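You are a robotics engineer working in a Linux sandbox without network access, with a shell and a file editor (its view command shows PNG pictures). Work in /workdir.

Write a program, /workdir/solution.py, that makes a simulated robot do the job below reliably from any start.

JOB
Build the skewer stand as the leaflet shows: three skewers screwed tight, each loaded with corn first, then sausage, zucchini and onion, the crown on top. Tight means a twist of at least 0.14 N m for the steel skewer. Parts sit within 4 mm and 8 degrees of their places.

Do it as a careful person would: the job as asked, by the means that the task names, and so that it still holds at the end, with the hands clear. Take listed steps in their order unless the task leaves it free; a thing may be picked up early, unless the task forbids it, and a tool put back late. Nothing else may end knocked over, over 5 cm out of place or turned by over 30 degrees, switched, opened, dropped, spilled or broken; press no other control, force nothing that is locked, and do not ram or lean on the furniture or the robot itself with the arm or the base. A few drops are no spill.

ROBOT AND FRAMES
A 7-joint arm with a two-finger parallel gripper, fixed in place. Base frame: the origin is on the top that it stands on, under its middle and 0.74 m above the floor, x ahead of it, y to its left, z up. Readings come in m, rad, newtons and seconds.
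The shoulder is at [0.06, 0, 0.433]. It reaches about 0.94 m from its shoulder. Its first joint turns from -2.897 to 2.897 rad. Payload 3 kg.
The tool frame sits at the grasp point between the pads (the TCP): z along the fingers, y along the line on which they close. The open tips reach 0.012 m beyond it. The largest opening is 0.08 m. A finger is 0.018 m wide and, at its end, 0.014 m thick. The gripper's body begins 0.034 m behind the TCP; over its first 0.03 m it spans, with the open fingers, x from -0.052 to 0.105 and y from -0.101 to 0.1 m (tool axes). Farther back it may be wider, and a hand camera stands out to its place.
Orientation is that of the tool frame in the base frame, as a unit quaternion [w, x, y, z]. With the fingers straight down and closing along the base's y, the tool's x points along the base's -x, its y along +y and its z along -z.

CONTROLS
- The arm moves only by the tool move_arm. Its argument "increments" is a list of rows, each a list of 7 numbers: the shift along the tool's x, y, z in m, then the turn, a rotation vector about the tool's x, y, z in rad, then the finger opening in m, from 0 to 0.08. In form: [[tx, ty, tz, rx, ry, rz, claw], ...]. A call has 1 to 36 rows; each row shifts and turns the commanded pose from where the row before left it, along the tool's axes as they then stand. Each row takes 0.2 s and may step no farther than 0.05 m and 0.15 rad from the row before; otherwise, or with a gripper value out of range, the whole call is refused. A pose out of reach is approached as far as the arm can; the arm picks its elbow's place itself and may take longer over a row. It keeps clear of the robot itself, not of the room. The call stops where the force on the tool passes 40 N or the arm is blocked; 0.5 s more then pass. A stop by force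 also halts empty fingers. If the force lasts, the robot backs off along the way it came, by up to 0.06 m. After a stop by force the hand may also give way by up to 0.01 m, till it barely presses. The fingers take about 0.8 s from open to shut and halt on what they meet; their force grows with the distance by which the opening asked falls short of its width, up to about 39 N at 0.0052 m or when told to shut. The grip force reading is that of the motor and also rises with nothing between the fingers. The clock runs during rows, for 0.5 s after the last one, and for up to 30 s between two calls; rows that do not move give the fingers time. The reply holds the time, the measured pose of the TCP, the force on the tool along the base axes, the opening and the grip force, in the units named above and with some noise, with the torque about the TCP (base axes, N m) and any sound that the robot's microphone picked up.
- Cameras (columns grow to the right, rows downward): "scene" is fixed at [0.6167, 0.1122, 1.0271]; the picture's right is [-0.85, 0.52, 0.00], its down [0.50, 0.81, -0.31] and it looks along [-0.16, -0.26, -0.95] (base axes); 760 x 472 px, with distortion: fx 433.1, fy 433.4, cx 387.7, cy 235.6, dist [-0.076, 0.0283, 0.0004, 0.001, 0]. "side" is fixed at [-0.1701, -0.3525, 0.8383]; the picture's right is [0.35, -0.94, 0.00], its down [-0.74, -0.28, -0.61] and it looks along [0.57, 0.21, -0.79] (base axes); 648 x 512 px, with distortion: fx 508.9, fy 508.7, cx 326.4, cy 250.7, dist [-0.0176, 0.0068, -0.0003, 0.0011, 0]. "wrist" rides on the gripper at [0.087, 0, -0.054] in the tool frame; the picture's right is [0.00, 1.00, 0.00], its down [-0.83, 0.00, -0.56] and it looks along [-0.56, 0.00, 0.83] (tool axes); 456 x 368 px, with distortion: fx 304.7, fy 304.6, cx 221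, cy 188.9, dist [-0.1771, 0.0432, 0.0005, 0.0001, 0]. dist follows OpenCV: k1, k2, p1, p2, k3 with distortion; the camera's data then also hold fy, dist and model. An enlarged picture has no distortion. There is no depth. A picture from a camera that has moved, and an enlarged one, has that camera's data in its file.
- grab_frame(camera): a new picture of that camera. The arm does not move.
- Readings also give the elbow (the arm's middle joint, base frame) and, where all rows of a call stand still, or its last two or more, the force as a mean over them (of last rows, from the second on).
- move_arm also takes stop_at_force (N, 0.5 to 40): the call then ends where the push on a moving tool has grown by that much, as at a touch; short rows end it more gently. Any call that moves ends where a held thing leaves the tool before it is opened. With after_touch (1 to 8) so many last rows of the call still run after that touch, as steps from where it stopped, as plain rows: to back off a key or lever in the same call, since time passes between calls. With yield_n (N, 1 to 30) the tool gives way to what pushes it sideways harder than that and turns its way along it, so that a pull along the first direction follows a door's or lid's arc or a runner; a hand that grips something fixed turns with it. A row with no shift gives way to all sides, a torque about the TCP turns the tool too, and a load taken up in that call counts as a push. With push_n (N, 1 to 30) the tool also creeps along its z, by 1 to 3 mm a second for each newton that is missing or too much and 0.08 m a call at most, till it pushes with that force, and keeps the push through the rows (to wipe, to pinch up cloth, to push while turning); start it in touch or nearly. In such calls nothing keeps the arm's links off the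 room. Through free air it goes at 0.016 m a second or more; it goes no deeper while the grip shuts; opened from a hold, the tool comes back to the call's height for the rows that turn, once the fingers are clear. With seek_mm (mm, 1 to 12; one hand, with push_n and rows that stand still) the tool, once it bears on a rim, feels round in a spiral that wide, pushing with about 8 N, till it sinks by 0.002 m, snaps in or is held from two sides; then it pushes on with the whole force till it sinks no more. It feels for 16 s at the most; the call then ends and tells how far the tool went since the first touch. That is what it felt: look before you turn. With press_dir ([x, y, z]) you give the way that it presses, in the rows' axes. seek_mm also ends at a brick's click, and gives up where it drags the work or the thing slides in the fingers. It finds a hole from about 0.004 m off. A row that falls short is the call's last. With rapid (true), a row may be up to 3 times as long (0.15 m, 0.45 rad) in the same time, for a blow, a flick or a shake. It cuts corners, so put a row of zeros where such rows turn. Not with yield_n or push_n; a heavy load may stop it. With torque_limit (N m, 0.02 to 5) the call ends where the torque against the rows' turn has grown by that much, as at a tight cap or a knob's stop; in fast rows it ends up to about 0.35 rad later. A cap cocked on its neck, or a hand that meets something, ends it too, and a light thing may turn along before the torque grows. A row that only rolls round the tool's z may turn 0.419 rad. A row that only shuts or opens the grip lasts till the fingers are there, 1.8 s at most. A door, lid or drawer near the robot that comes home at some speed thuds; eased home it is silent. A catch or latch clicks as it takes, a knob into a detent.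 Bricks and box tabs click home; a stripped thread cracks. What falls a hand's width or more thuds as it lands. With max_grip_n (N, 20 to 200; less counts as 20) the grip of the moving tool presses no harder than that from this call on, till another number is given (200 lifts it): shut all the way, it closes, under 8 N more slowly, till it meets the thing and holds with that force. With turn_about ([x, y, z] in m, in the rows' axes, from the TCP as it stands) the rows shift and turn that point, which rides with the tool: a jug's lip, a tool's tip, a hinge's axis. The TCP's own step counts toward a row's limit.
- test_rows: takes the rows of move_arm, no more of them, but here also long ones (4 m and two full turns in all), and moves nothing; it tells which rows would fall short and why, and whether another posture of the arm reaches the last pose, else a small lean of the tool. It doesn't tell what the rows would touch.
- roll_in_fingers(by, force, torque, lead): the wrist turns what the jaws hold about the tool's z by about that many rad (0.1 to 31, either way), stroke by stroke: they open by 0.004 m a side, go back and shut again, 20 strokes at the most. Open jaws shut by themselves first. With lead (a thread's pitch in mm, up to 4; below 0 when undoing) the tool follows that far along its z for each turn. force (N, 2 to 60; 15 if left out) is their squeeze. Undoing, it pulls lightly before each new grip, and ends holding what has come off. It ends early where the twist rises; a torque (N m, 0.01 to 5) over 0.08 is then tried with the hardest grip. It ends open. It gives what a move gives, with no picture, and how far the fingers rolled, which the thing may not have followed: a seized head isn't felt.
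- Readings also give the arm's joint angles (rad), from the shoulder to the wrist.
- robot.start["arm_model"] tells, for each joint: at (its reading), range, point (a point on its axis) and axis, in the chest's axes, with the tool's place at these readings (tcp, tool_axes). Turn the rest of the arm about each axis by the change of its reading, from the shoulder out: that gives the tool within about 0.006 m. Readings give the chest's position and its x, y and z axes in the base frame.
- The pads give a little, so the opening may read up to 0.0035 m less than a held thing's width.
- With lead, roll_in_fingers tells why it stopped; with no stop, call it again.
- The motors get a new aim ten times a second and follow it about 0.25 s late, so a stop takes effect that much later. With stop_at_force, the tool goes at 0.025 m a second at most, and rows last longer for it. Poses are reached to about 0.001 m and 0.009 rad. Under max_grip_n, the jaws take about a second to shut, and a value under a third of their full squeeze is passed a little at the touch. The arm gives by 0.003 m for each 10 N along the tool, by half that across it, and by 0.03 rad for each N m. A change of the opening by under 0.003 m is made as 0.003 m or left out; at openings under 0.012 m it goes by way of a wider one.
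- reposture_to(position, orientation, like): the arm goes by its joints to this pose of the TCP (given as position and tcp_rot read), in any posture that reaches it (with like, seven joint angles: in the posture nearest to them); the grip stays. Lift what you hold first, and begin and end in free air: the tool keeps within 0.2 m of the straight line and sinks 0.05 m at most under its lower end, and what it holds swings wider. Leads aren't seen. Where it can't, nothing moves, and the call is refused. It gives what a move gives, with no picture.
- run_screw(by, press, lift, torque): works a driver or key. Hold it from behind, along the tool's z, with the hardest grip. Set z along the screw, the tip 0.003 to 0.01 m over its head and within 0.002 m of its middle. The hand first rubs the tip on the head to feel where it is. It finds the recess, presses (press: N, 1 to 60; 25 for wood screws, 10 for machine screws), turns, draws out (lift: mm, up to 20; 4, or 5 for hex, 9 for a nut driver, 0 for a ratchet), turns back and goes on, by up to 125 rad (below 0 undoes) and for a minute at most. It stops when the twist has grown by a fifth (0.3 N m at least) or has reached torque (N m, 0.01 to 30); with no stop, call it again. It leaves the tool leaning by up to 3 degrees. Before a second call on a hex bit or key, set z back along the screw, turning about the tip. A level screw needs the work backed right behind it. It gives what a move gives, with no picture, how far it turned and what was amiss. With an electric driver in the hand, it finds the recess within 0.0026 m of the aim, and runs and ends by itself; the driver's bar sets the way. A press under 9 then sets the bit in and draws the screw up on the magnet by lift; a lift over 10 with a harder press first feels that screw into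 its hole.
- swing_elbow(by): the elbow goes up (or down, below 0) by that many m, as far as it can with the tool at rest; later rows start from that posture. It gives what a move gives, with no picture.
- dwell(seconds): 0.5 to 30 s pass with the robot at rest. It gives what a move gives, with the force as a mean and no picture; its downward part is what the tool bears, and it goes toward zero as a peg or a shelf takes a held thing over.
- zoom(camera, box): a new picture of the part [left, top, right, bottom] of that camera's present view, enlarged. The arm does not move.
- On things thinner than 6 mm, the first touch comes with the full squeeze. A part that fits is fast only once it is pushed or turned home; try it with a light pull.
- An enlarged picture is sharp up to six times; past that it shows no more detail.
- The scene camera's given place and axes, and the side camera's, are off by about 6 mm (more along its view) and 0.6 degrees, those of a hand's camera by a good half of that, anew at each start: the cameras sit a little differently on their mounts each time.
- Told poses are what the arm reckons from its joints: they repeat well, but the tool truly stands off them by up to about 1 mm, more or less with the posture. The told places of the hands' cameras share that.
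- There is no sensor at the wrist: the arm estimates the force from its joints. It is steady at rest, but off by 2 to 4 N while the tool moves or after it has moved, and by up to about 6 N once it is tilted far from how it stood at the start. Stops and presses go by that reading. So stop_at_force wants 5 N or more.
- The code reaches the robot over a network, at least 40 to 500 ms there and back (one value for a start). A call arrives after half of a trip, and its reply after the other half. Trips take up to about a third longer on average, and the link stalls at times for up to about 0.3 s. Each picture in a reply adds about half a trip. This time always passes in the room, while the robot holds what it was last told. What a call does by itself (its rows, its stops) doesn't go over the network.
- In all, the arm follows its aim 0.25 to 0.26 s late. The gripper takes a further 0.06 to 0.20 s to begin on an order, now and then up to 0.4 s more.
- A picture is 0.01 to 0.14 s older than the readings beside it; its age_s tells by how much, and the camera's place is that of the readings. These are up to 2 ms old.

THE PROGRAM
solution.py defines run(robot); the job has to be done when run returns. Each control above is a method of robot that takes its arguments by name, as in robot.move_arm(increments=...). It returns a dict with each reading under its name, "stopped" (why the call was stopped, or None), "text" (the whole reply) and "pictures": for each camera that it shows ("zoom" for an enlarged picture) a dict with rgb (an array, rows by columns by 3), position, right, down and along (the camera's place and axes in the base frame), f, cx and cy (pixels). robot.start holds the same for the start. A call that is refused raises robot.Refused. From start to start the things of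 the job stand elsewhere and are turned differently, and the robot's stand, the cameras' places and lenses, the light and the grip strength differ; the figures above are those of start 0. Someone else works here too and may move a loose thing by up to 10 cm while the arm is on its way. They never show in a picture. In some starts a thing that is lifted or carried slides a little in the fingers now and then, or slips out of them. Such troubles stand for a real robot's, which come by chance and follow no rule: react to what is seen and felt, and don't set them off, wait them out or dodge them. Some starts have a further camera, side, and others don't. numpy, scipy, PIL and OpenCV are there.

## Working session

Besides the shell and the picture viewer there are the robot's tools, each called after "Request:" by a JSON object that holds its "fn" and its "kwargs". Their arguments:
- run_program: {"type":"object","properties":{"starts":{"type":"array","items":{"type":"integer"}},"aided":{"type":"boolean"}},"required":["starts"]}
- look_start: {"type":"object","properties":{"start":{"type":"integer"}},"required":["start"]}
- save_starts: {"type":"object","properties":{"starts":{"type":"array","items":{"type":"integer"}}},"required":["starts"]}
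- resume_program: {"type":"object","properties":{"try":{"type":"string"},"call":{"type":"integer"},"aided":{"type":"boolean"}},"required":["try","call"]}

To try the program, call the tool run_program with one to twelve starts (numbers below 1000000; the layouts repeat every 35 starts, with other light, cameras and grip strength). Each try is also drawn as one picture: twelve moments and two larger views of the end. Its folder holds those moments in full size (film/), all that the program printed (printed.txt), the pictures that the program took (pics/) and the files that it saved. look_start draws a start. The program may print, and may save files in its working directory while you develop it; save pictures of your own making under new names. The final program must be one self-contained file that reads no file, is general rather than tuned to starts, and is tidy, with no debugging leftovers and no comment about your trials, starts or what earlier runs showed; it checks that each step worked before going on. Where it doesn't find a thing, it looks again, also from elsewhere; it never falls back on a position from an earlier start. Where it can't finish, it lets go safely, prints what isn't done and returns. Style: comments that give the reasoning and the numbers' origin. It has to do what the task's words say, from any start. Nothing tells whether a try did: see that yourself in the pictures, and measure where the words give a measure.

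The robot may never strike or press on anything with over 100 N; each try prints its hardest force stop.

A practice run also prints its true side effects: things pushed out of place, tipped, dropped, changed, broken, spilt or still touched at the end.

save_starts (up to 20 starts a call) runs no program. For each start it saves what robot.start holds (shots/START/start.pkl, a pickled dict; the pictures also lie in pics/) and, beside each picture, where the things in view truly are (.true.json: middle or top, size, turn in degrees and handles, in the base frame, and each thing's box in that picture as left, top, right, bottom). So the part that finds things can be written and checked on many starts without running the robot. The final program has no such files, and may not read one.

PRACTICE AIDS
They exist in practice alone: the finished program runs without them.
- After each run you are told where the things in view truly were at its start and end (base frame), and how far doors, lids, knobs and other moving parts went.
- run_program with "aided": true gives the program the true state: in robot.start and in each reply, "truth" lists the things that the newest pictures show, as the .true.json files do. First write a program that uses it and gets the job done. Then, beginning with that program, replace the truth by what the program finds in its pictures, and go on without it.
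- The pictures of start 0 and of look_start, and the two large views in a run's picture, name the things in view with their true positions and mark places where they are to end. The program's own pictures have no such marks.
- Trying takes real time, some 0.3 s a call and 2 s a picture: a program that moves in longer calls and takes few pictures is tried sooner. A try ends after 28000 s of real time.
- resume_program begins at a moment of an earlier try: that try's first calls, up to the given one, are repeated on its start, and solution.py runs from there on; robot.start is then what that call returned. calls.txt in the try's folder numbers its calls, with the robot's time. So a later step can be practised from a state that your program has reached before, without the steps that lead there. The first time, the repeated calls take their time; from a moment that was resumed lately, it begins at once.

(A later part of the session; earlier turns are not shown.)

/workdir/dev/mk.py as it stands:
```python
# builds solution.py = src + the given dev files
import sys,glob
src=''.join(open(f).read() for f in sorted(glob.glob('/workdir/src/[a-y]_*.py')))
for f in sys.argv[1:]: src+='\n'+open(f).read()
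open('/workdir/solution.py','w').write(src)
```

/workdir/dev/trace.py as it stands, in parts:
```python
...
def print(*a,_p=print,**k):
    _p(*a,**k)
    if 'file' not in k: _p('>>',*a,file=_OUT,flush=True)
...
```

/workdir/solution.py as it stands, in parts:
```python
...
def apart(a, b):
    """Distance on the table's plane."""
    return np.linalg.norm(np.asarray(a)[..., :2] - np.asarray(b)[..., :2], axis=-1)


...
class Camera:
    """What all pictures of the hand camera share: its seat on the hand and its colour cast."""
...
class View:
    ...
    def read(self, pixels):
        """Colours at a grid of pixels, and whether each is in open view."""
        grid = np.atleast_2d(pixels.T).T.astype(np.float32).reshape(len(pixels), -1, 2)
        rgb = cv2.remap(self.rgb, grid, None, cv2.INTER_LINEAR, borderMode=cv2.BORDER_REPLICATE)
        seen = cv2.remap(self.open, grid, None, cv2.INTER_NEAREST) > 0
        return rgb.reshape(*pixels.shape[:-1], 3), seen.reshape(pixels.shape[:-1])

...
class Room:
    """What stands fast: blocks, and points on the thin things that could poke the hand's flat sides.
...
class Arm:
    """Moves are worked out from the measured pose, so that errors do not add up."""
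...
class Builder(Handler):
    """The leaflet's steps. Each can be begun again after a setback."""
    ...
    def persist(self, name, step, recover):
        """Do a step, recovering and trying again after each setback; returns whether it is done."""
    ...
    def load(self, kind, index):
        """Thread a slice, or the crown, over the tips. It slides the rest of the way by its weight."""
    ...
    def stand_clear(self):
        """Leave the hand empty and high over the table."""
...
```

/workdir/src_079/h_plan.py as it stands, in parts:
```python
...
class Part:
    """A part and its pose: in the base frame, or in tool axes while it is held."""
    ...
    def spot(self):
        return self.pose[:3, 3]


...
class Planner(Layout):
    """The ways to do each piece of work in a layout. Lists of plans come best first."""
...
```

```bash
cd /workdir && grep -n "class Planner" -A12 src/h_plan.py; cat > dev/e45.py <<'E'
def restore(robot,run,n):
    S=pickle.load(open(f'/workdir/runs/{run}/states.pkl','rb'))[0]; st=S[max(k for k in S if k<=n)]
    b=Builder(robot) if False else Builder.__new__(Builder); b.robot=robot; b.arm=Arm(robot); b.camera=Camera.__new__(Camera); b.camera.__dict__.update(error=st['error'],wood=st['wood'],seat=st['seat'],doubt=0.002)
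    L=b.layout=Planner(Room(*st['room']),st['pan']); L.order=st.get('order',(0,1,2)); L.stacks=[list(x) for x in st['stacks']]; L.loose=[Part(*p) for p in st['loose']]
    b.held=None; b.in_sight=None; b.surveyed=True; b.way_out=[]; b.mirages=[]; b.width=None; b.to_spin=0
    return b
def _run(robot):
    b=restore(robot,'077_start174',452)
    for p in b.layout.loose:
        if p.kind=='sausage' and apart(p.spot,(0.702,0.313,0))<0.12: p.misses=1
    print([(p.kind,p.spot.round(3),round(p.belief,2),p.misses) for p in b.layout.loose])
    steps=b.steps(); names=list(steps); names=names[names.index('put sausage on skewer 2'):][:2]
    for n in names:
        if not b.persist(n,steps[n],b.recover): print('gave up',n); break
    b.stand_clear()
E
python3 dev/mk.py dev/trace.py dev/e45.py && python3 -c "import ast;ast.parse(open('solution.py').read())"
```

```text
242:class Planner(Layout):
243-    """The ways to do each piece of work in a layout. Lists of plans come best first."""
244-
245-    def plan_take(self, part, like, puts=None):
246-        """Ways to grip a part; puts gives the ways to put on a part that is held so.
247-
248-        The hand leans only as far as it must: for reach, or to clear a wall or the robot. A slice at
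249-        the very end of the reach is taken a little high and short of its middle.
250-        """
251-        height, width = GRIPS[part.kind]
252-        opening, found = min(width + 0.018, WIDE_OPEN), []
253-        # On the skewers the fingers must stand between the crown's arms: the camera over one, or opposite.
254-        turns, yaws = (headings(6)[:2], THIRDS) if part.kind == "crown" else ([pose()], YAWS)
```

Request:
{"fn": "resume_program", "kwargs": {"try": "077_start174", "call": 452, "aided": true}}

```text
start 174: the program ran to its end; ended at 1094 s after 84 calls; force stops 0; side effects: none; picture: runs/081_start174/film.png
truly, at the start (base frame, m): skewer pan middle [0.339, 0.11, 0.013], turned 38.0 degrees; corn wheel middle [0.655, 0.227, 0.023], turned 112.0 degrees; sausage slice middle [0.796, 0.224, 0.013], turned -42.0 degrees; zucchini slice middle [0.59, 0.405, 0.011], turned -140.0 degrees; onion slice middle [0.703, 0.152, 0.019], turned -85.0 degrees; corn wheel middle [0.51, 0.289, 0.023], turned -122.0 degrees; sausage slice middle [0.458, -0.042, 0.013], turned 154.0 degrees; zucchini slice middle [0.421, 0.252, 0.02], turned -155.0 degrees; onion slice middle [0.502, 0.059, 0.012], turned -21.0 degrees; corn wheel middle [0.359, 0.397, 0.014], turned -17.0 degrees; sausage slice middle [0.703, 0.315, 0.013], turned 92.0 degrees; zucchini slice middle [0.51, 0.493, 0.011], turned 89.0 degrees; onion slice middle [0.534, 0.207, 0.021], turned 177.0 degrees; skewer crown middle [0.24, -0.031, 0.017], turned -138.0 degrees; steel skewer middle [0.381, -0.089, 0.078], turned -153.0 degrees; steel skewer middle [0.327, -0.132, 0.078], turned -111.0 degrees
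truly, at the end (base frame, m): skewer pan middle [0.334, 0.112, 0.013], turned 38.0 degrees; corn wheel middle [0.367, 0.126, 0.046], turned 165.0 degrees; sausage slice middle [0.3, 0.153, 0.073], turned 88.0 degrees; zucchini slice middle [0.59, 0.405, 0.011], turned -140.0 degrees; onion slice middle [0.703, 0.152, 0.019], turned -85.0 degrees; corn wheel middle [0.312, 0.082, 0.046], turned -121.0 degrees; sausage slice middle [0.311, 0.082, 0.073], turned 67.0 degrees; zucchini slice middle [0.421, 0.252, 0.02], turned -155.0 degrees; onion slice middle [0.502, 0.059, 0.012], turned -21.0 degrees; corn wheel middle [0.3, 0.154, 0.046], turned -52.0 degrees; sausage slice middle [0.368, 0.126, 0.073], turned -153.0 degrees; zucchini slice middle [0.51, 0.493, 0.011], turned 89.0 degrees; onion slice middle [0.534, 0.207, 0.021], turned 177.0 degrees; skewer crown middle [0.24, -0.031, 0.017], turned -138.0 degrees; steel skewer middle [0.311, 0.082, 0.092], turned -85.0 degrees; steel skewer middle [0.3, 0.154, 0.092], turned -5.0 degrees
[('zucchini', array([0.419, 0.254, 0.009]), 1.0, 0), ('onion', array([0.501, 0.059, 0.   ]), 1.0, 0), ('onion', array([0.534, 0.207, 0.009]), 1.0, 0), ('zucchini', array([0.506, 0.49 , 0.   ]), 1.0, 0), ('sausage', array([0.702, 0.313, 0.   ]), np.float64(0.4), 1), ('crown', array([ 0.234, -0.024,  0.   ]), 1.0, 0), ('zucchini', array([0.59 , 0.402, 0.   ]), 1.0, 0), ('sausage', array([0.793, 0.221, 0.   ]), 1.0, 0), ('onion', array([0.698, 0.155, 0.007]), 1.0, 0), ('corn', array([0.141, 0.389, 0.   ]), np.float64(0.08), 0), ('sausage', array([0.668, 0.39 , 0.   ]), 1.0, 1)]
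pull sausage [-0.0131 -0.0586  0.    ]
Try 1 to put sausage on skewer 3 failed: there is no way to reach the sausage
pinch plans 5 r 0.440 z 0.010 tilt 1
```

```bash
cd /workdir && python3 dev/mk.py && awk 'length>110' solution.py | wc -l; grep -n -i -E "truth|pickle|open\(|debug|trial|todo|start [0-9]|run [0-9]|imwrite|\.save" solution.py; python3 -m pyflakes solution.py 2>&1 | head; wc solution.py; cp solution.py /workdir/final_082.py; md5sum solution.py
```

```text
0
python3.13: No module named pyflakes
  2357  15679 123493 solution.py
0bb27bd3da3097ac91c8f34464fe03ef  solution.py
```

Request:
{"fn": "run_program", "kwargs": {"starts": [300,301,302,303,304,305,306,307,308,309,310,311]}}

```text
start 300: the program ran to its end; ended at 998 s after 537 calls; force stops 0; side effects: none; picture: runs/082_start300/film.png
truly, at the start (base frame, m): skewer pan middle [0.259, -0.301, 0.013], turned 176.0 degrees; corn wheel middle [0.578, -0.539, 0.014], turned -153.0 degrees; sausage slice middle [0.511, -0.021, 0.013], turned -25.0 degrees; zucchini slice middle [0.668, -0.264, 0.011], turned -122.0 degrees; onion slice middle [0.653, -0.455, 0.012], turned -50.0 degrees; corn wheel middle [0.608, -0.08, 0.014], turned -99.0 degrees; sausage slice middle [0.667, -0.166, 0.013], turned 5.0 degrees; zucchini slice middle [0.327, -0.101, 0.011], turned -44.0 degrees; onion slice middle [0.426, -0.297, 0.021], turned -96.0 degrees; corn wheel middle [0.426, -0.38, 0.023], turned -166.0 degrees; sausage slice middle [0.254, -0.138, 0.013], turned 161.0 degrees; zucchini slice middle [0.424, -0.047, 0.011], turned 68.0 degrees; onion slice middle [0.52, -0.232, 0.021], turned -159.0 degrees; skewer crown middle [0.065, -0.23, 0.017], turned -169.0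 degrees; steel skewer middle [0.114, -0.368, 0.078], turned 176.0 degrees; steel skewer middle [0.066, -0.38, 0.078], turned -176.0 degrees
truly, at the end (base frame, m): skewer pan middle [0.261, -0.297, 0.013], turned 176.0 degrees; corn wheel middle [0.258, -0.35, 0.046], turned 173.0 degrees; sausage slice middle [0.257, -0.35, 0.073], turned -7.0 degrees; zucchini slice middle [0.298, -0.29, 0.097], turned -24.0 degrees; onion slice middle [0.298, -0.289, 0.12], turned -40.0 degrees; corn wheel middle [0.297, -0.29, 0.046], turned -172.0 degrees; sausage slice middle [0.297, -0.29, 0.073], turned -62.0 degrees; zucchini slice middle [0.225, -0.284, 0.097], turned -108.0 degrees; onion slice middle [0.225, -0.285, 0.12], turned -63.0 degrees; corn wheel middle [0.225, -0.284, 0.046], turned -133.0 degrees; sausage slice middle [0.225, -0.284, 0.073], turned -149.0 degrees; zucchini slice middle [0.258, -0.35, 0.097], turned -168.0 degrees; onion slice middle [0.258, -0.35, 0.12], turned -36.0 degrees; skewer crown middle [0.27, -0.304, 0.149], turned -64.0 degrees; steel skewer middle [0.225, -0.285, 0.092], turned 29.0 degrees; steel skewer middle [0.257, -0.35, 0.092], turned -113.0 degrees
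The stand is built.

start 301: the program ran to its end; ended at 922 s after 542 calls; force stops 0; side effects: none; picture: runs/082_start301/film.png
truly, at the start (base frame, m): skewer pan middle [0.315, -0.322, 0.013], turned -176.0 degrees; corn wheel middle [0.545, -0.309, 0.023], turned -85.0 degrees; sausage slice middle [0.39, -0.461, 0.013], turned -17.0 degrees; zucchini slice middle [0.476, -0.358, 0.02], turned -23.0 degrees; onion slice middle [0.722, -0.372, 0.012], turned -56.0 degrees; corn wheel middle [0.597, -0.222, 0.023], turned 107.0 degrees; sausage slice middle [0.471, -0.431, 0.022], turned 169.0 degrees; zucchini slice middle [0.279, -0.133, 0.011], turned -68.0 degrees; onion slice middle [0.611, -0.486, 0.019], turned -63.0 degrees; corn wheel middle [0.466, -0.258, 0.023], turned 161.0 degrees; sausage slice middle [0.72, -0.503, 0.013], turned -27.0 degrees; zucchini slice middle [0.493, -0.124, 0.011], turned 32.0 degrees; onion slice middle [0.717, -0.28, 0.012], turned 36.0 degrees; skewer crown middle [0.11, -0.305, 0.017], turned 146.0 degrees; steel skewer middle [0.251, -0.461, 0.078], turned 175.0 degrees; steel skewer middle [0.186, -0.421, 0.078], turned 146.0 degrees
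truly, at the end (base frame, m): skewer pan middle [0.316, -0.319, 0.013], turned -174.0 degrees; corn wheel middle [0.321, -0.373, 0.046], turned 3.0 degrees; sausage slice middle [0.279, -0.314, 0.073], turned 23.0 degrees; zucchini slice middle [0.278, -0.314, 0.097], turned -86.0 degrees; onion slice middle [0.352, -0.307, 0.12], turned -20.0 degrees; corn wheel middle [0.351, -0.306, 0.046], turned -113.0 degrees; sausage slice middle [0.321, -0.373, 0.073], turned -36.0 degrees; zucchini slice middle [0.321, -0.373, 0.097], turned -86.0 degrees; onion slice middle [0.279, -0.314, 0.12], turned 115.0 degrees; corn wheel middle [0.279, -0.314, 0.046], turned 174.0 degrees; sausage slice middle [0.351, -0.307, 0.073], turned -105.0 degrees; zucchini slice middle [0.351, -0.306, 0.097], turned -38.0 degrees; onion slice middle [0.321, -0.372, 0.12], turned 139.0 degrees; skewer crown middle [0.317, -0.341, 0.149], turned -175.0 degrees; steel skewer middle [0.278, -0.314, 0.092], turned 8.0 degrees; steel skewer middle [0.321, -0.373, 0.092], turned -59.0 degrees
Try 1 to put sausage on skewer 1 failed: the sausage does not look as it should
The stand is built.

start 302: the program ran to its end; ended at 1123 s after 618 calls; force stops 0; side effects: none; picture: runs/082_start302/film.png
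truly, at the start (base frame, m): skewer pan middle [0.439, 0.007, 0.013], turned -130.0 degrees; corn wheel middle [0.478, 0.404, 0.014], turned -122.0 degrees; sausage slice middle [0.694, 0.21, 0.022], turned 169.0 degrees; zucchini slice middle [0.401, 0.254, 0.011], turned 136.0 degrees; onion slice middle [0.614, 0.398, 0.012], turned 101.0 degrees; corn wheel middle [0.725, 0.281, 0.014], turned 176.0 degrees; sausage slice middle [0.707, 0.055, 0.022], turned -175.0 degrees; zucchini slice middle [0.601, -0.041, 0.011], turned 72.0 degrees; onion slice middle [0.8, 0.213, 0.012], turned -116.0 degrees; corn wheel middle [0.322, 0.171, 0.014], turned -138.0 degrees; sausage slice middle [0.59, 0.283, 0.022], turned -170.0 degrees; zucchini slice middle [0.671, 0.108, 0.02], turned -34.0 degrees; onion slice middle [0.801, 0.093, 0.017], turned 59.0 degrees; skewer crown middle [0.299, -0.091, 0.017], turned -153.0 degrees; steel skewer middle [0.463, -0.164, 0.078], turned -151.0 degrees; steel skewer middle [0.371, -0.219, 0.078], turned -162.0 degrees
truly, at the end (base frame, m): skewer pan middle [0.437, 0.009, 0.013], turned -131.0 degrees; corn wheel middle [0.477, -0.027, 0.046], turned 112.0 degrees; sausage slice middle [0.454, 0.042, 0.073], turned -156.0 degrees; zucchini slice middle [0.454, 0.042, 0.097], turned 111.0 degrees; onion slice middle [0.454, 0.043, 0.12], turned -14.0 degrees; corn wheel middle [0.454, 0.042, 0.046], turned 120.0 degrees; sausage slice middle [0.406, -0.013, 0.073], turned -111.0 degrees; zucchini slice middle [0.406, -0.013, 0.097], turned 119.0 degrees; onion slice middle [0.478, -0.026, 0.12], turned 9.0 degrees; corn wheel middle [0.406, -0.013, 0.046], turned -157.0 degrees; sausage slice middle [0.478, -0.027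, 0.073], turned -54.0 degrees; zucchini slice middle [0.477, -0.026, 0.097], turned 83.0 degrees; onion slice middle [0.407, -0.013, 0.12], turned -51.0 degrees; skewer crown middle [0.454, -0.007, 0.149], turned -131.0 degrees; steel skewer middle [0.406, -0.012, 0.092], turned -82.0 degrees; steel skewer middle [0.478, -0.026, 0.092], turned -98.0 degrees
Try 1 to screw on skewer 1 failed: stopped in row 4: the held thing left the tool; the commanded pose is now the measured one
Try 1 to put corn on skewer 2 failed: the corn does not look as it should
Try 2 to put corn on skewer 2 failed: stopped in row 7: the held thing left the tool; the commanded pose is now the measured one
The stand is built.

start 303: the program ran to its end; ended at 1223 s after 643 calls; force stops 0; side effects: none; picture: runs/082_start303/film.png
truly, at the start (base frame, m): skewer pan middle [0.27, -0.331, 0.013], turned 176.0 degrees; corn wheel middle [0.577, -0.319, 0.023], turned 67.0 degrees; sausage slice middle [0.508, -0.091, 0.013], turned -159.0 degrees; zucchini slice middle [0.355, -0.122, 0.011], turned -177.0 degrees; onion slice middle [0.435, -0.383, 0.021], turned -88.0 degrees; corn wheel middle [0.23, -0.135, 0.014], turned 140.0 degrees; sausage slice middle [0.448, -0.232, 0.022], turned 28.0 degrees; zucchini slice middle [0.594, -0.403, 0.02], turned 133.0 degrees; onion slice middle [0.503, -0.396, 0.021], turned -89.0 degrees; corn wheel middle [0.666, -0.231, 0.014], turned 152.0 degrees; sausage slice middle [0.677, -0.496, 0.013], turned -161.0 degrees; zucchini slice middle [0.427, -0.09, 0.011], turned 19.0 degrees; onion slice middle [0.569, -0.536, 0.012], turned 75.0 degrees; skewer crown middle [0.098, -0.21, 0.017], turned -155.0 degrees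; steel skewer middle [0.118, -0.377, 0.078], turned -142.0 degrees; steel skewer middle [0.064, -0.368, 0.078], turned 163.0 degrees
truly, at the end (base frame, m): skewer pan middle [0.273, -0.305, 0.013], turned 174.0 degrees; corn wheel middle [0.268, -0.358, 0.046], turned -133.0 degrees; sausage slice middle [0.268, -0.358, 0.073], turned 155.0 degrees; zucchini slice middle [0.238, -0.291, 0.097], turned 161.0 degrees; onion slice middle [0.238, -0.291, 0.12], turned -151.0 degrees; corn wheel middle [0.238, -0.292, 0.046], turned 133.0 degrees; sausage slice middle [0.239, -0.292, 0.073], turned 5.0 degrees; zucchini slice middle [0.31, -0.3, 0.097], turned -159.0 degrees; onion slice middle [0.267, -0.358, 0.12], turned 62.0 degrees; corn wheel middle [0.311, -0.299, 0.046], turned -117.0 degrees; sausage slice middle [0.31, -0.299, 0.073], turned -47.0 degrees; zucchini slice middle [0.267, -0.358, 0.097], turned 140.0 degrees; onion slice middle [0.31, -0.3, 0.12], turned 59.0 degrees; skewer crown middle [0.281, -0.312, 0.149], turned -66.0 degrees; steel skewer middle [0.238, -0.292, 0.092], turned -53.0 degrees; steel skewer middle [0.268, -0.358, 0.092], turned -129.0 degrees
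The stand is built.

start 304: the program ran to its end; ended at 1177 s after 657 calls; force stops 0; side effects: none; picture: runs/082_start304/film.png
truly, at the start (base frame, m): skewer pan middle [0.28, -0.213, 0.013], turned 180.0 degrees; corn wheel middle [0.625, -0.124, 0.02], turned 151.0 degrees; sausage slice middle [0.624, -0.233, 0.018], turned -166.0 degrees; zucchini slice middle [0.396, 0.021, 0.011], turned 100.0 degrees; onion slice middle [0.568, -0.482, 0.012], turned 111.0 degrees; corn wheel middle [0.545, -0.157, 0.023], turned -119.0 degrees; sausage slice middle [0.455, -0.212, 0.022], turned -31.0 degrees; zucchini slice middle [0.547, 0.078, 0.011], turned 139.0 degrees; onion slice middle [0.243, -0.353, 0.012], turned 17.0 degrees; corn wheel middle [0.309, -0.047, 0.014], turned 153.0 degrees; sausage slice middle [0.488, 0.007, 0.013], turned -50.0 degrees; zucchini slice middle [0.669, -0.338, 0.011], turned 22.0 degrees; onion slice middle [0.371, -0.355, 0.012], turned -178.0 degrees; skewer crown middle [0.103, -0.162, 0.017], turned -180.0 degrees; steel skewer middle [0.17, -0.347, 0.078], turned 143.0 degrees; steel skewer middle [0.161, -0.249, 0.078], turned 173.0 degrees
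truly, at the end (base frame, m): skewer pan middle [0.281, -0.212, 0.013], turned -179.0 degrees; corn wheel middle [0.317, -0.203, 0.046], turned -95.0 degrees; sausage slice middle [0.317, -0.203, 0.073], turned -70.0 degrees; zucchini slice middle [0.245, -0.203, 0.097], turned 47.0 degrees; onion slice middle [0.317, -0.203, 0.12], turned 103.0 degrees; corn wheel middle [0.281, -0.267, 0.046], turned -97.0 degrees; sausage slice middle [0.244, -0.203, 0.073], turned -83.0 degrees; zucchini slice middle [0.282, -0.266, 0.097], turned 79.0 degrees; onion slice middle [0.244, -0.204, 0.12], turned 4.0 degrees; corn wheel middle [0.245, -0.203, 0.046], turned -169.0 degrees; sausage slice middle [0.281, -0.266, 0.073], turned -126.0 degrees; zucchini slice middle [0.317, -0.202, 0.097], turned 111.0 degrees; onion slice middle [0.281, -0.267, 0.12], turned -155.0 degrees; skewer crown middle [0.282, -0.234, 0.149], turned -179.0 degrees; steel skewer middle [0.281, -0.266, 0.092], turned -150.0 degrees; steel skewer middle [0.244, -0.203, 0.092], turned -111.0 degrees
Try 1 to put onion on skewer 1 failed: there is no way to put the onion on
Try 2 to put onion on skewer 1 failed: there is no way to reach the onion
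The stand is built.

start 305: the program ran to its end; ended at 1211 s after 553 calls; force stops 0; side effects: none; picture: runs/082_start305/film.png
truly, at the start (base frame, m): skewer pan middle [0.277, 0.306, 0.013], turned -95.0 degrees; corn wheel middle [0.111, 0.573, 0.014], turned 106.0 degrees; sausage slice middle [0.417, 0.715, 0.013], turned 159.0 degrees; zucchini slice middle [0.586, 0.602, 0.011], turned 144.0 degrees; onion slice middle [0.505, 0.707, 0.012], turned -83.0 degrees; corn wheel middle [0.225, 0.555, 0.023], turned -50.0 degrees; sausage slice middle [0.271, 0.741, 0.013], turned 156.0 degrees; zucchini slice middle [0.099, 0.364, 0.011], turned 145.0 degrees; onion slice middle [0.447, 0.602, 0.021], turned -4.0 degrees; corn wheel middle [0.225, 0.482, 0.023], turned -10.0 degrees; sausage slice middle [0.211, 0.651, 0.022], turned -163.0 degrees; zucchini slice middle [0.298, 0.48, 0.02], turned 7.0 degrees; onion slice middle [0.408, 0.48, 0.021], turned 54.0 degrees; skewer crown middle [0.319, 0.126, 0.017], turned -54.0 degrees; steel skewer middle [0.456, 0.277, 0.078], turned -93.0 degrees; steel skewer middle [0.423, 0.103, 0.078], turned -88.0 degrees
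truly, at the end (base frame, m): skewer pan middle [0.275, 0.305, 0.013], turned -95.0 degrees; corn wheel middle [0.269, 0.341, 0.046], turned 138.0 degrees; sausage slice middle [0.328, 0.3, 0.073], turned -71.0 degrees; zucchini slice middle [0.268, 0.341, 0.097], turned -156.0 degrees; onion slice middle [0.269, 0.342, 0.12], turned 159.0 degrees; corn wheel middle [0.327, 0.299, 0.046], turned 50.0 degrees; sausage slice middle [0.268, 0.341, 0.073], turned -109.0 degrees; zucchini slice middle [0.328, 0.3, 0.097], turned 145.0 degrees; onion slice middle [0.328, 0.3, 0.12], turned 78.0 degrees; corn wheel middle [0.261, 0.269, 0.046], turned -8.0 degrees; sausage slice middle [0.262, 0.269, 0.073], turned 34.0 degrees; zucchini slice middle [0.262, 0.27, 0.097], turned 9.0 degrees; onion slice middle [0.262, 0.27, 0.12], turned 87.0 degrees; skewer crown middle [0.282, 0.312, 0.149], turned 25.0 degrees; steel skewer middle [0.262, 0.269, 0.092], turned 135.0 degrees; steel skewer middle [0.328, 0.3, 0.092], turned -18.0 degrees
The stand is built.

start 306: the program ran to its end; ended at 1051 s after 575 calls; force stops 0; side effects: none; picture: runs/082_start306/film.png
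truly, at the start (base frame, m): skewer pan middle [0.38, -0.263, 0.013], turned 180.0 degrees; corn wheel middle [0.769, -0.432, 0.014], turned -160.0 degrees; sausage slice middle [0.764, -0.262, 0.013], turned -98.0 degrees; zucchini slice middle [0.569, -0.121, 0.016], turned -44.0 degrees; onion slice middle [0.442, -0.399, 0.012], turned -91.0 degrees; corn wheel middle [0.595, -0.256, 0.023], turned 51.0 degrees; sausage slice middle [0.479, -0.094, 0.013], turned 79.0 degrees; zucchini slice middle [0.658, -0.552, 0.011], turned -70.0 degrees; onion slice middle [0.627, -0.329, 0.021], turned 163.0 degrees; corn wheel middle [0.535, -0.374, 0.023], turned -70.0 degrees; sausage slice middle [0.78, -0.089, 0.013], turned 149.0 degrees; zucchini slice middle [0.6, 0.006, 0.011], turned 89.0 degrees; onion slice middle [0.408, -0.068, 0.012], turned 106.0 degrees; skewer crown middle [0.21, -0.218, 0.017], turned 150.0 degrees; steel skewer middle [0.256, -0.309, 0.078], turned -178.0 degrees; steel skewer middle [0.252, -0.367, 0.078], turned 169.0 degrees
truly, at the end (base frame, m): skewer pan middle [0.381, -0.261, 0.013], turned 179.0 degrees; corn wheel middle [0.38, -0.313, 0.046], turned -78.0 degrees; sausage slice middle [0.418, -0.252, 0.073], turned -159.0 degrees; zucchini slice middle [0.344, -0.251, 0.097], turned -167.0 degrees; onion slice middle [0.345, -0.251, 0.12], turned -30.0 degrees; corn wheel middle [0.418, -0.252, 0.046], turned 79.0 degrees; sausage slice middle [0.345, -0.251, 0.073], turned 42.0 degrees; zucchini slice middle [0.38, -0.314, 0.097], turned 132.0 degrees; onion slice middle [0.38, -0.314, 0.12], turned -24.0 degrees; corn wheel middle [0.345, -0.251, 0.046], turned -153.0 degrees; sausage slice middle [0.38, -0.314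, 0.073], turned -127.0 degrees; zucchini slice middle [0.417, -0.252, 0.097], turned 57.0 degrees; onion slice middle [0.418, -0.252, 0.12], turned 76.0 degrees; skewer crown middle [0.381, -0.283, 0.149], turned 179.0 degrees; steel skewer middle [0.345, -0.251, 0.092], turned -75.0 degrees; steel skewer middle [0.417, -0.252, 0.092], turned -110.0 degrees
Try 1 to put corn on skewer 2 failed: the corn does not look as it should
The stand is built.

start 307: the program ran to its end; ended at 943 s after 555 calls; force stops 0; side effects: none; picture: runs/082_start307/film.png
truly, at the start (base frame, m): skewer pan middle [0.48, -0.031, 0.013], turned -131.0 degrees; corn wheel middle [0.798, -0.009, 0.014], turned 79.0 degrees; sausage slice middle [0.669, 0.048, 0.022], turned 132.0 degrees; zucchini slice middle [0.39, 0.248, 0.011], turned 34.0 degrees; onion slice middle [0.57, 0.089, 0.021], turned 49.0 degrees; corn wheel middle [0.417, 0.336, 0.014], turned 56.0 degrees; sausage slice middle [0.745, 0.29, 0.013], turned -102.0 degrees; zucchini slice middle [0.634, 0.266, 0.02], turned -19.0 degrees; onion slice middle [0.829, 0.126, 0.017], turned 97.0 degrees; corn wheel middle [0.288, 0.021, 0.014], turned -37.0 degrees; sausage slice middle [0.655, 0.388, 0.013], turned -137.0 degrees; zucchini slice middle [0.542, 0.391, 0.011], turned 12.0 degrees; onion slice middle [0.811, 0.227, 0.012], turned 34.0 degrees; skewer crown middle [0.29, -0.174, 0.017], turned -165.0 degrees; steel skewer middle [0.424, -0.183, 0.078], turned -114.0 degrees; steel skewer middle [0.397, -0.235, 0.078], turned -105.0 degrees
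truly, at the end (base frame, m): skewer pan middle [0.479, -0.028, 0.013], turned -129.0 degrees; corn wheel middle [0.519, -0.062, 0.046], turned 122.0 degrees; sausage slice middle [0.448, -0.05, 0.073], turned -140.0 degrees; zucchini slice middle [0.448, -0.05, 0.097], turned -102.0 degrees; onion slice middle [0.448, -0.05, 0.12], turned 62.0 degrees; corn wheel middle [0.494, 0.006, 0.046], turned -51.0 degrees; sausage slice middle [0.52, -0.062, 0.073], turned -42.0 degrees; zucchini slice middle [0.52, -0.062, 0.097], turned 102.0 degrees; onion slice middle [0.52, -0.062, 0.12], turned -130.0 degrees; corn wheel middle [0.448, -0.05, 0.046], turned -16.0 degrees; sausage slice middle [0.495, 0.006, 0.073], turned -24.0 degrees; zucchini slice middle [0.494, 0.007, 0.097], turned 122.0 degrees; onion slice middle [0.494, 0.007, 0.12], turned 62.0 degrees; skewer crown middle [0.495, -0.042, 0.149], turned -129.0 degrees; steel skewer middle [0.448, -0.05, 0.092], turned 124.0 degrees; steel skewer middle [0.52, -0.062, 0.092], turned 51.0 degrees
The stand is built.

start 308: the program ran to its end; ended at 1144 s after 629 calls; force stops 0; side effects: none; picture: runs/082_start308/film.png
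truly, at the start (base frame, m): skewer pan middle [0.229, -0.313, 0.013], turned -177.0 degrees; corn wheel middle [0.316, -0.144, 0.014], turned -94.0 degrees; sausage slice middle [0.384, -0.263, 0.022], turned -128.0 degrees; zucchini slice middle [0.628, -0.301, 0.011], turned -11.0 degrees; onion slice middle [0.506, -0.548, 0.012], turned -43.0 degrees; corn wheel middle [0.461, -0.345, 0.023], turned 78.0 degrees; sausage slice middle [0.388, -0.34, 0.022], turned 15.0 degrees; zucchini slice middle [0.547, -0.316, 0.02], turned 128.0 degrees; onion slice middle [0.617, -0.482, 0.012], turned -168.0 degrees; corn wheel middle [0.437, -0.14, 0.014], turned -12.0 degrees; sausage slice middle [0.545, -0.226, 0.022], turned 70.0 degrees; zucchini slice middle [0.25, -0.456, 0.011], turned -85.0 degrees; onion slice middle [0.512, -0.416, 0.021], turned -153.0 degrees; skewer crown middle [0.032, -0.231, 0.017], turned -158.0 degrees; steel skewer middle [0.094, -0.446, 0.078], turned -162.0 degrees; steel skewer middle [0.05, -0.394, 0.078], turned 154.0 degrees
truly, at the end (base frame, m): skewer pan middle [0.23, -0.31, 0.013], turned -177.0 degrees; corn wheel middle [0.266, -0.298, 0.046], turned -92.0 degrees; sausage slice middle [0.234, -0.363, 0.073], turned -102.0 degrees; zucchini slice middle [0.266, -0.298, 0.097], turned 83.0 degrees; onion slice middle [0.233, -0.364, 0.12], turned -135.0 degrees; corn wheel middle [0.194, -0.303, 0.046], turned 74.0 degrees; sausage slice middle [0.194, -0.302, 0.073], turned -12.0 degrees; zucchini slice middle [0.234, -0.363, 0.097], turned -158.0 degrees; onion slice middle [0.266, -0.298, 0.12], turned 35.0 degrees; corn wheel middle [0.234, -0.363, 0.046], turned 126.0 degrees; zucchini slice middle [0.194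, -0.303, 0.097], turned 1.0 degrees; onion slice middle [0.194, -0.302, 0.12], turned 173.0 degrees; skewer crown middle [0.24, -0.315, 0.149], turned -56.0 degrees; steel skewer middle [0.193, -0.303, 0.092], turned 29.0 degrees; steel skewer middle [0.234, -0.363, 0.092], turned -53.0 degrees; steel skewer middle [0.266, -0.298, 0.092], turned 60.0 degrees
Try 1 to put corn on skewer 1 failed: the corn does not look as it should
Try 1 to put onion on skewer 2 failed: the onion has slid in the fingers
Try 2 to put onion on skewer 2 failed: the onion has slid in the fingers
The stand is built.

start 309: the program ran to its end; ended at 1072 s after 574 calls; force stops 0; side effects: none; picture: runs/082_start309/film.png
truly, at the start (base frame, m): skewer pan middle [0.277, -0.305, 0.013], turned -176.0 degrees; corn wheel middle [0.347, -0.029, 0.014], turned 61.0 degrees; sausage slice middle [0.42, -0.054, 0.013], turned 115.0 degrees; zucchini slice middle [0.672, -0.337, 0.011], turned 147.0 degrees; onion slice middle [0.527, -0.5, 0.017], turned 0.0 degrees; corn wheel middle [0.448, -0.208, 0.023], turned 51.0 degrees; sausage slice middle [0.605, -0.387, 0.022], turned 77.0 degrees; zucchini slice middle [0.537, -0.33, 0.02], turned 150.0 degrees; onion slice middle [0.554, -0.621, 0.012], turned 48.0 degrees; corn wheel middle [0.591, -0.246, 0.023], turned -15.0 degrees; sausage slice middle [0.299, -0.119, 0.013], turned -157.0 degrees; zucchini slice middle [0.607, -0.45, 0.02], turned -150.0 degrees; onion slice middle [0.454, -0.45, 0.021], turned 107.0 degrees; skewer crown middle [0.079, -0.23, 0.017], turned -147.0 degrees; steel skewer middle [0.116, -0.387, 0.078], turned -179.0 degrees; steel skewer middle [0.102, -0.45, 0.078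], turned 153.0 degrees
truly, at the end (base frame, m): skewer pan middle [0.277, -0.303, 0.013], turned -175.0 degrees; corn wheel middle [0.282, -0.356, 0.046], turned 148.0 degrees; sausage slice middle [0.281, -0.356, 0.073], turned -127.0 degrees; zucchini slice middle [0.312, -0.29, 0.097], turned -110.0 degrees; onion slice middle [0.281, -0.356, 0.12], turned -145.0 degrees; corn wheel middle [0.24, -0.296, 0.046], turned 63.0 degrees; sausage slice middle [0.312, -0.29, 0.073], turned -135.0 degrees; zucchini slice middle [0.239, -0.297, 0.097], turned 178.0 degrees; onion slice middle [0.311, -0.29, 0.12], turned -157.0 degrees; corn wheel middle [0.312, -0.29, 0.046], turned 125.0 degrees; sausage slice middle [0.239, -0.296, 0.073], turned 162.0 degrees; zucchini slice middle [0.281, -0.356, 0.097], turned -40.0 degrees; onion slice middle [0.239, -0.296, 0.12], turned 155.0 degrees; skewer crown middle [0.286, -0.308, 0.149], turned -55.0 degrees; steel skewer middle [0.24, -0.296, 0.092], turned 50.0 degrees; steel skewer middle [0.281, -0.356, 0.092], turned -52.0 degrees
The stand is built.

start 310: the program ran to its end; ended at 1005 s after 553 calls; force stops 0; side effects: none; picture: runs/082_start310/film.png
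truly, at the start (base frame, m): skewer pan middle [0.312, -0.366, 0.013], turned -179.0 degrees; corn wheel middle [0.637, -0.245, 0.023], turned -9.0 degrees; sausage slice middle [0.534, -0.043, 0.013], turned -58.0 degrees; zucchini slice middle [0.732, -0.207, 0.011], turned 114.0 degrees; onion slice middle [0.589, -0.601, 0.012], turned -98.0 degrees; corn wheel middle [0.719, -0.328, 0.014], turned 35.0 degrees; sausage slice middle [0.605, -0.389, 0.022], turned 9.0 degrees; zucchini slice middle [0.552, -0.256, 0.02], turned 21.0 degrees; onion slice middle [0.598, -0.531, 0.012], turned 77.0 degrees; corn wheel middle [0.539, -0.118, 0.014], turned 64.0 degrees; sausage slice middle [0.465, -0.332, 0.022], turned 133.0 degrees; zucchini slice middle [0.681, -0.531, 0.011], turned 108.0 degrees; onion slice middle [0.484, -0.392, 0.021], turned 176.0 degrees; skewer crown middle [0.273, -0.105, 0.017], turned -101.0 degrees; steel skewer middle [0.142, -0.334, 0.078], turned 158.0 degrees; steel skewer middle [0.117, -0.414, 0.078], turned 140.0 degrees
truly, at the end (base frame, m): skewer pan middle [0.316, -0.365, 0.013], turned -178.0 degrees; corn wheel middle [0.279, -0.356, 0.046], turned -7.0 degrees; sausage slice middle [0.318, -0.419, 0.073], turned 58.0 degrees; zucchini slice middle [0.317, -0.419, 0.097], turned -180.0 degrees; onion slice middle [0.318, -0.419, 0.12], turned 93.0 degrees; corn wheel middle [0.317, -0.418, 0.046], turned 135.0 degrees; sausage slice middle [0.279, -0.356, 0.073], turned 94.0 degrees; zucchini slice middle [0.352, -0.354, 0.097], turned 165.0 degrees; onion slice middle [0.28, -0.357, 0.12], turned 178.0 degrees; corn wheel middle [0.352, -0.355, 0.046], turned -10.0 degrees; sausage slice middle [0.353, -0.354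, 0.073], turned 54.0 degrees; zucchini slice middle [0.279, -0.357, 0.097], turned -142.0 degrees; onion slice middle [0.352, -0.354, 0.12], turned 15.0 degrees; skewer crown middle [0.317, -0.387, 0.149], turned -178.0 degrees; steel skewer middle [0.352, -0.355, 0.092], turned -80.0 degrees; steel skewer middle [0.279, -0.357, 0.092], turned -76.0 degrees
The stand is built.

start 311: the program ran to its end; ended at 1559 s after 681 calls; force stops 0; side effects: none; picture: runs/082_start311/film.png
truly, at the start (base frame, m): skewer pan middle [0.33, -0.313, 0.013], turned 180.0 degrees; corn wheel middle [0.679, -0.07, 0.014], turned 152.0 degrees; sausage slice middle [0.553, -0.196, 0.022], turned 137.0 degrees; zucchini slice middle [0.3, -0.133, 0.011], turned 115.0 degrees; onion slice middle [0.604, -0.567, 0.012], turned -73.0 degrees; corn wheel middle [0.72, -0.173, 0.014], turned -57.0 degrees; sausage slice middle [0.556, -0.409, 0.022], turned 87.0 degrees; zucchini slice middle [0.337, -0.451, 0.011], turned -167.0 degrees; onion slice middle [0.725, -0.333, 0.012], turned -152.0 degrees; corn wheel middle [0.486, -0.345, 0.023], turned -79.0 degrees; sausage slice middle [0.726, -0.52, 0.013], turned 152.0 degrees; zucchini slice middle [0.465, -0.071, 0.011], turned -122.0 degrees; onion slice middle [0.48, -0.446, 0.021], turned -49.0 degrees; skewer crown middle [0.135, -0.193, 0.017], turned -168.0 degrees; steel skewer middle [0.211, -0.422, 0.078], turned 170.0 degrees; steel skewer middle [0.14, -0.44, 0.078], turned 162.0 degrees
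truly, at the end (base frame, m): skewer pan middle [0.33, -0.313, 0.013], turned -180.0 degrees; corn wheel middle [0.366, -0.304, 0.046], turned -117.0 degrees; sausage slice middle [0.33, -0.367, 0.073], turned -103.0 degrees; zucchini slice middle [0.331, -0.366, 0.097], turned -127.0 degrees; onion slice middle [0.33, -0.367, 0.12], turned 150.0 degrees; corn wheel middle [0.33, -0.367, 0.046], turned 48.0 degrees; sausage slice middle [0.293, -0.304, 0.073], turned -10.0 degrees; zucchini slice middle [0.293, -0.304, 0.097], turned -74.0 degrees; onion slice middle [0.366, -0.304, 0.12], turned -137.0 degrees; corn wheel middle [0.294, -0.305, 0.046], turned -71.0 degrees; sausage slice middle [0.367, -0.304, 0.073], turned -87.0 degrees; zucchini slice middle [0.366, -0.303, 0.097], turned -96.0 degrees; onion slice middle [0.293, -0.304, 0.12], turned 42.0 degrees; skewer crown middle [0.329, -0.336, 0.149], turned -180.0 degrees; steel skewer middle [0.294, -0.304, 0.092], turned 42.0 degrees; steel skewer middle [0.33, -0.367, 0.092], turned 25.0 degrees
Try 1 to screw on skewer 2 failed: stopped in row 4: the held thing left the tool; the commanded pose is now the measured one
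Try 1 to screw on skewer 3 failed: stopped in row 3: the held thing left the tool; the commanded pose is now the measured one
Try 2 to screw on skewer 3 failed: stopped in row 5: the held thing left the tool; the commanded pose is now the measured one
The stand is built.
```

View /workdir/runs/082_start308/film.png

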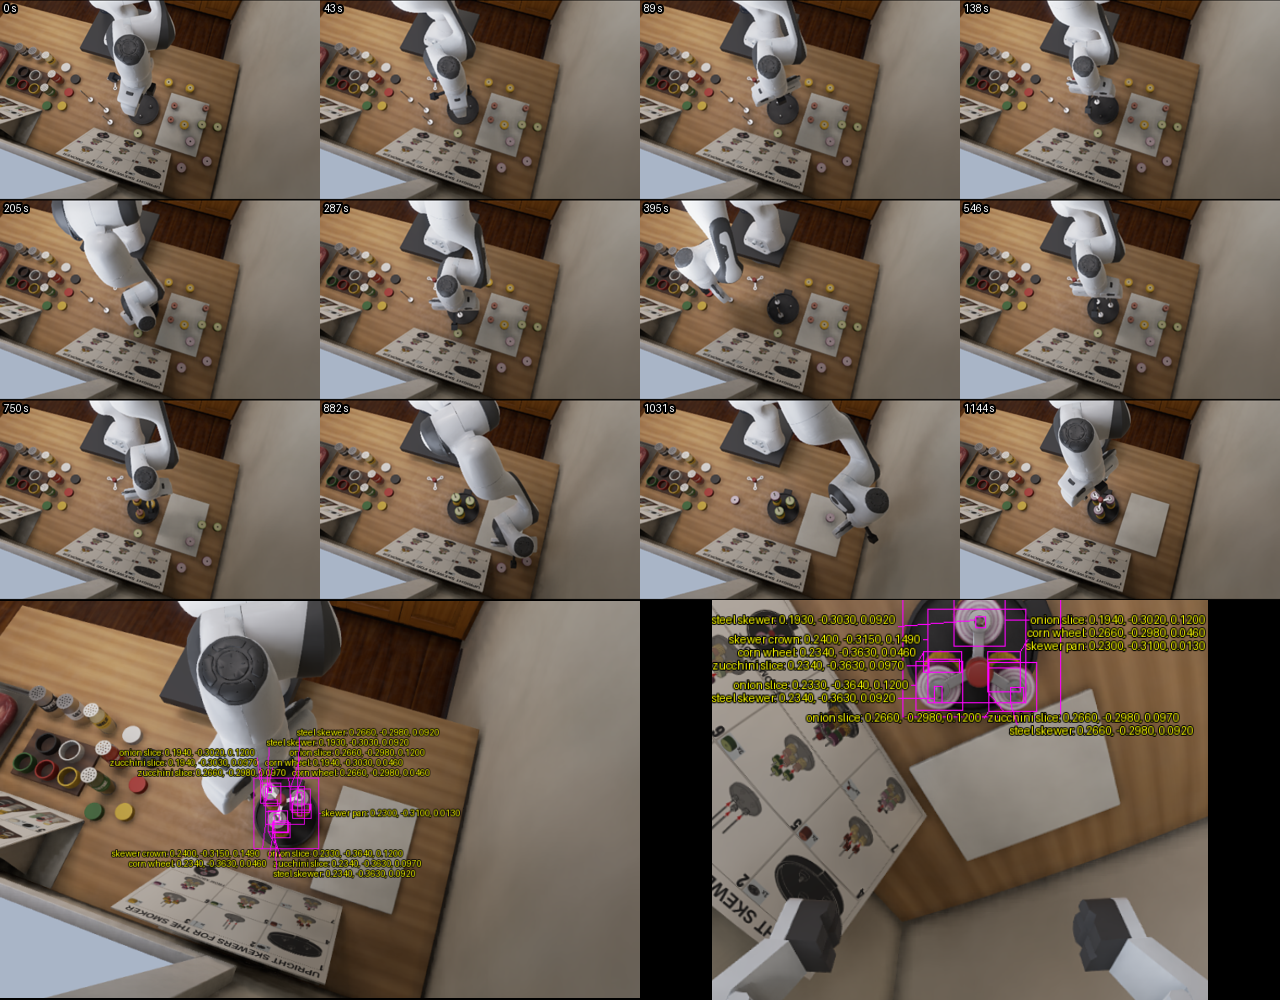

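```bash
cd /workdir && ls runs/082_start308 runs/082_start308/film; for d in runs/082_*; do echo "== $d"; cat $d/printed.txt | cut -c1-200; done; head -5 runs/082_start308/calls.txt; tail -3 runs/082_start308/calls.txt
```

```text
runs/082_start308:
calls.txt
film
film.png
pics
printed.txt
solution.py

runs/082_start308/film:
00_0s.png
01_43s.png
02_89s.png
03_138s.png
04_205s.png
05_287s.png
06_395s.png
07_546s.png
08_750s.png
09_882s.png
10_1031s.png
11_1144s.png
== runs/082_start300
The stand is built.
== runs/082_start301
Try 1 to put sausage on skewer 1 failed: the sausage does not look as it should
The stand is built.
== runs/082_start302
Try 1 to screw on skewer 1 failed: stopped in row 4: the held thing left the tool; the commanded pose is now the measured one
Try 1 to put corn on skewer 2 failed: the corn does not look as it should
Try 2 to put corn on skewer 2 failed: stopped in row 7: the held thing left the tool; the commanded pose is now the measured one
The stand is built.
== runs/082_start303
The stand is built.
== runs/082_start304
Try 1 to put onion on skewer 1 failed: there is no way to put the onion on
Try 2 to put onion on skewer 1 failed: there is no way to reach the onion
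The stand is built.
== runs/082_start305
The stand is built.
== runs/082_start306
Try 1 to put corn on skewer 2 failed: the corn does not look as it should
The stand is built.
== runs/082_start307
The stand is built.
== runs/082_start308
Try 1 to put corn on skewer 1 failed: the corn does not look as it should
Try 1 to put onion on skewer 2 failed: the onion has slid in the fingers
Try 2 to put onion on skewer 2 failed: the onion has slid in the fingers
The stand is built.
== runs/082_start309
The stand is built.
== runs/082_start310
The stand is built.
== runs/082_start311
Try 1 to screw on skewer 2 failed: stopped in row 4: the held thing left the tool; the commanded pose is now the measured one
Try 1 to screw on skewer 3 failed: stopped in row 3: the held thing left the tool; the commanded pose is now the measured one
Try 2 to screw on skewer 3 failed: stopped in row 5: the held thing left the tool; the commanded pose is now the measured one
The stand is built.
1 1.0 s move_arm
2 3.4 s reposture_to
3 4.2 s move_arm
4 4.4 s grab_frame
5 6.2 s reposture_to
627 1141.2 s move_arm
628 1141.4 s grab_frame
629 1144.0 s move_arm
```

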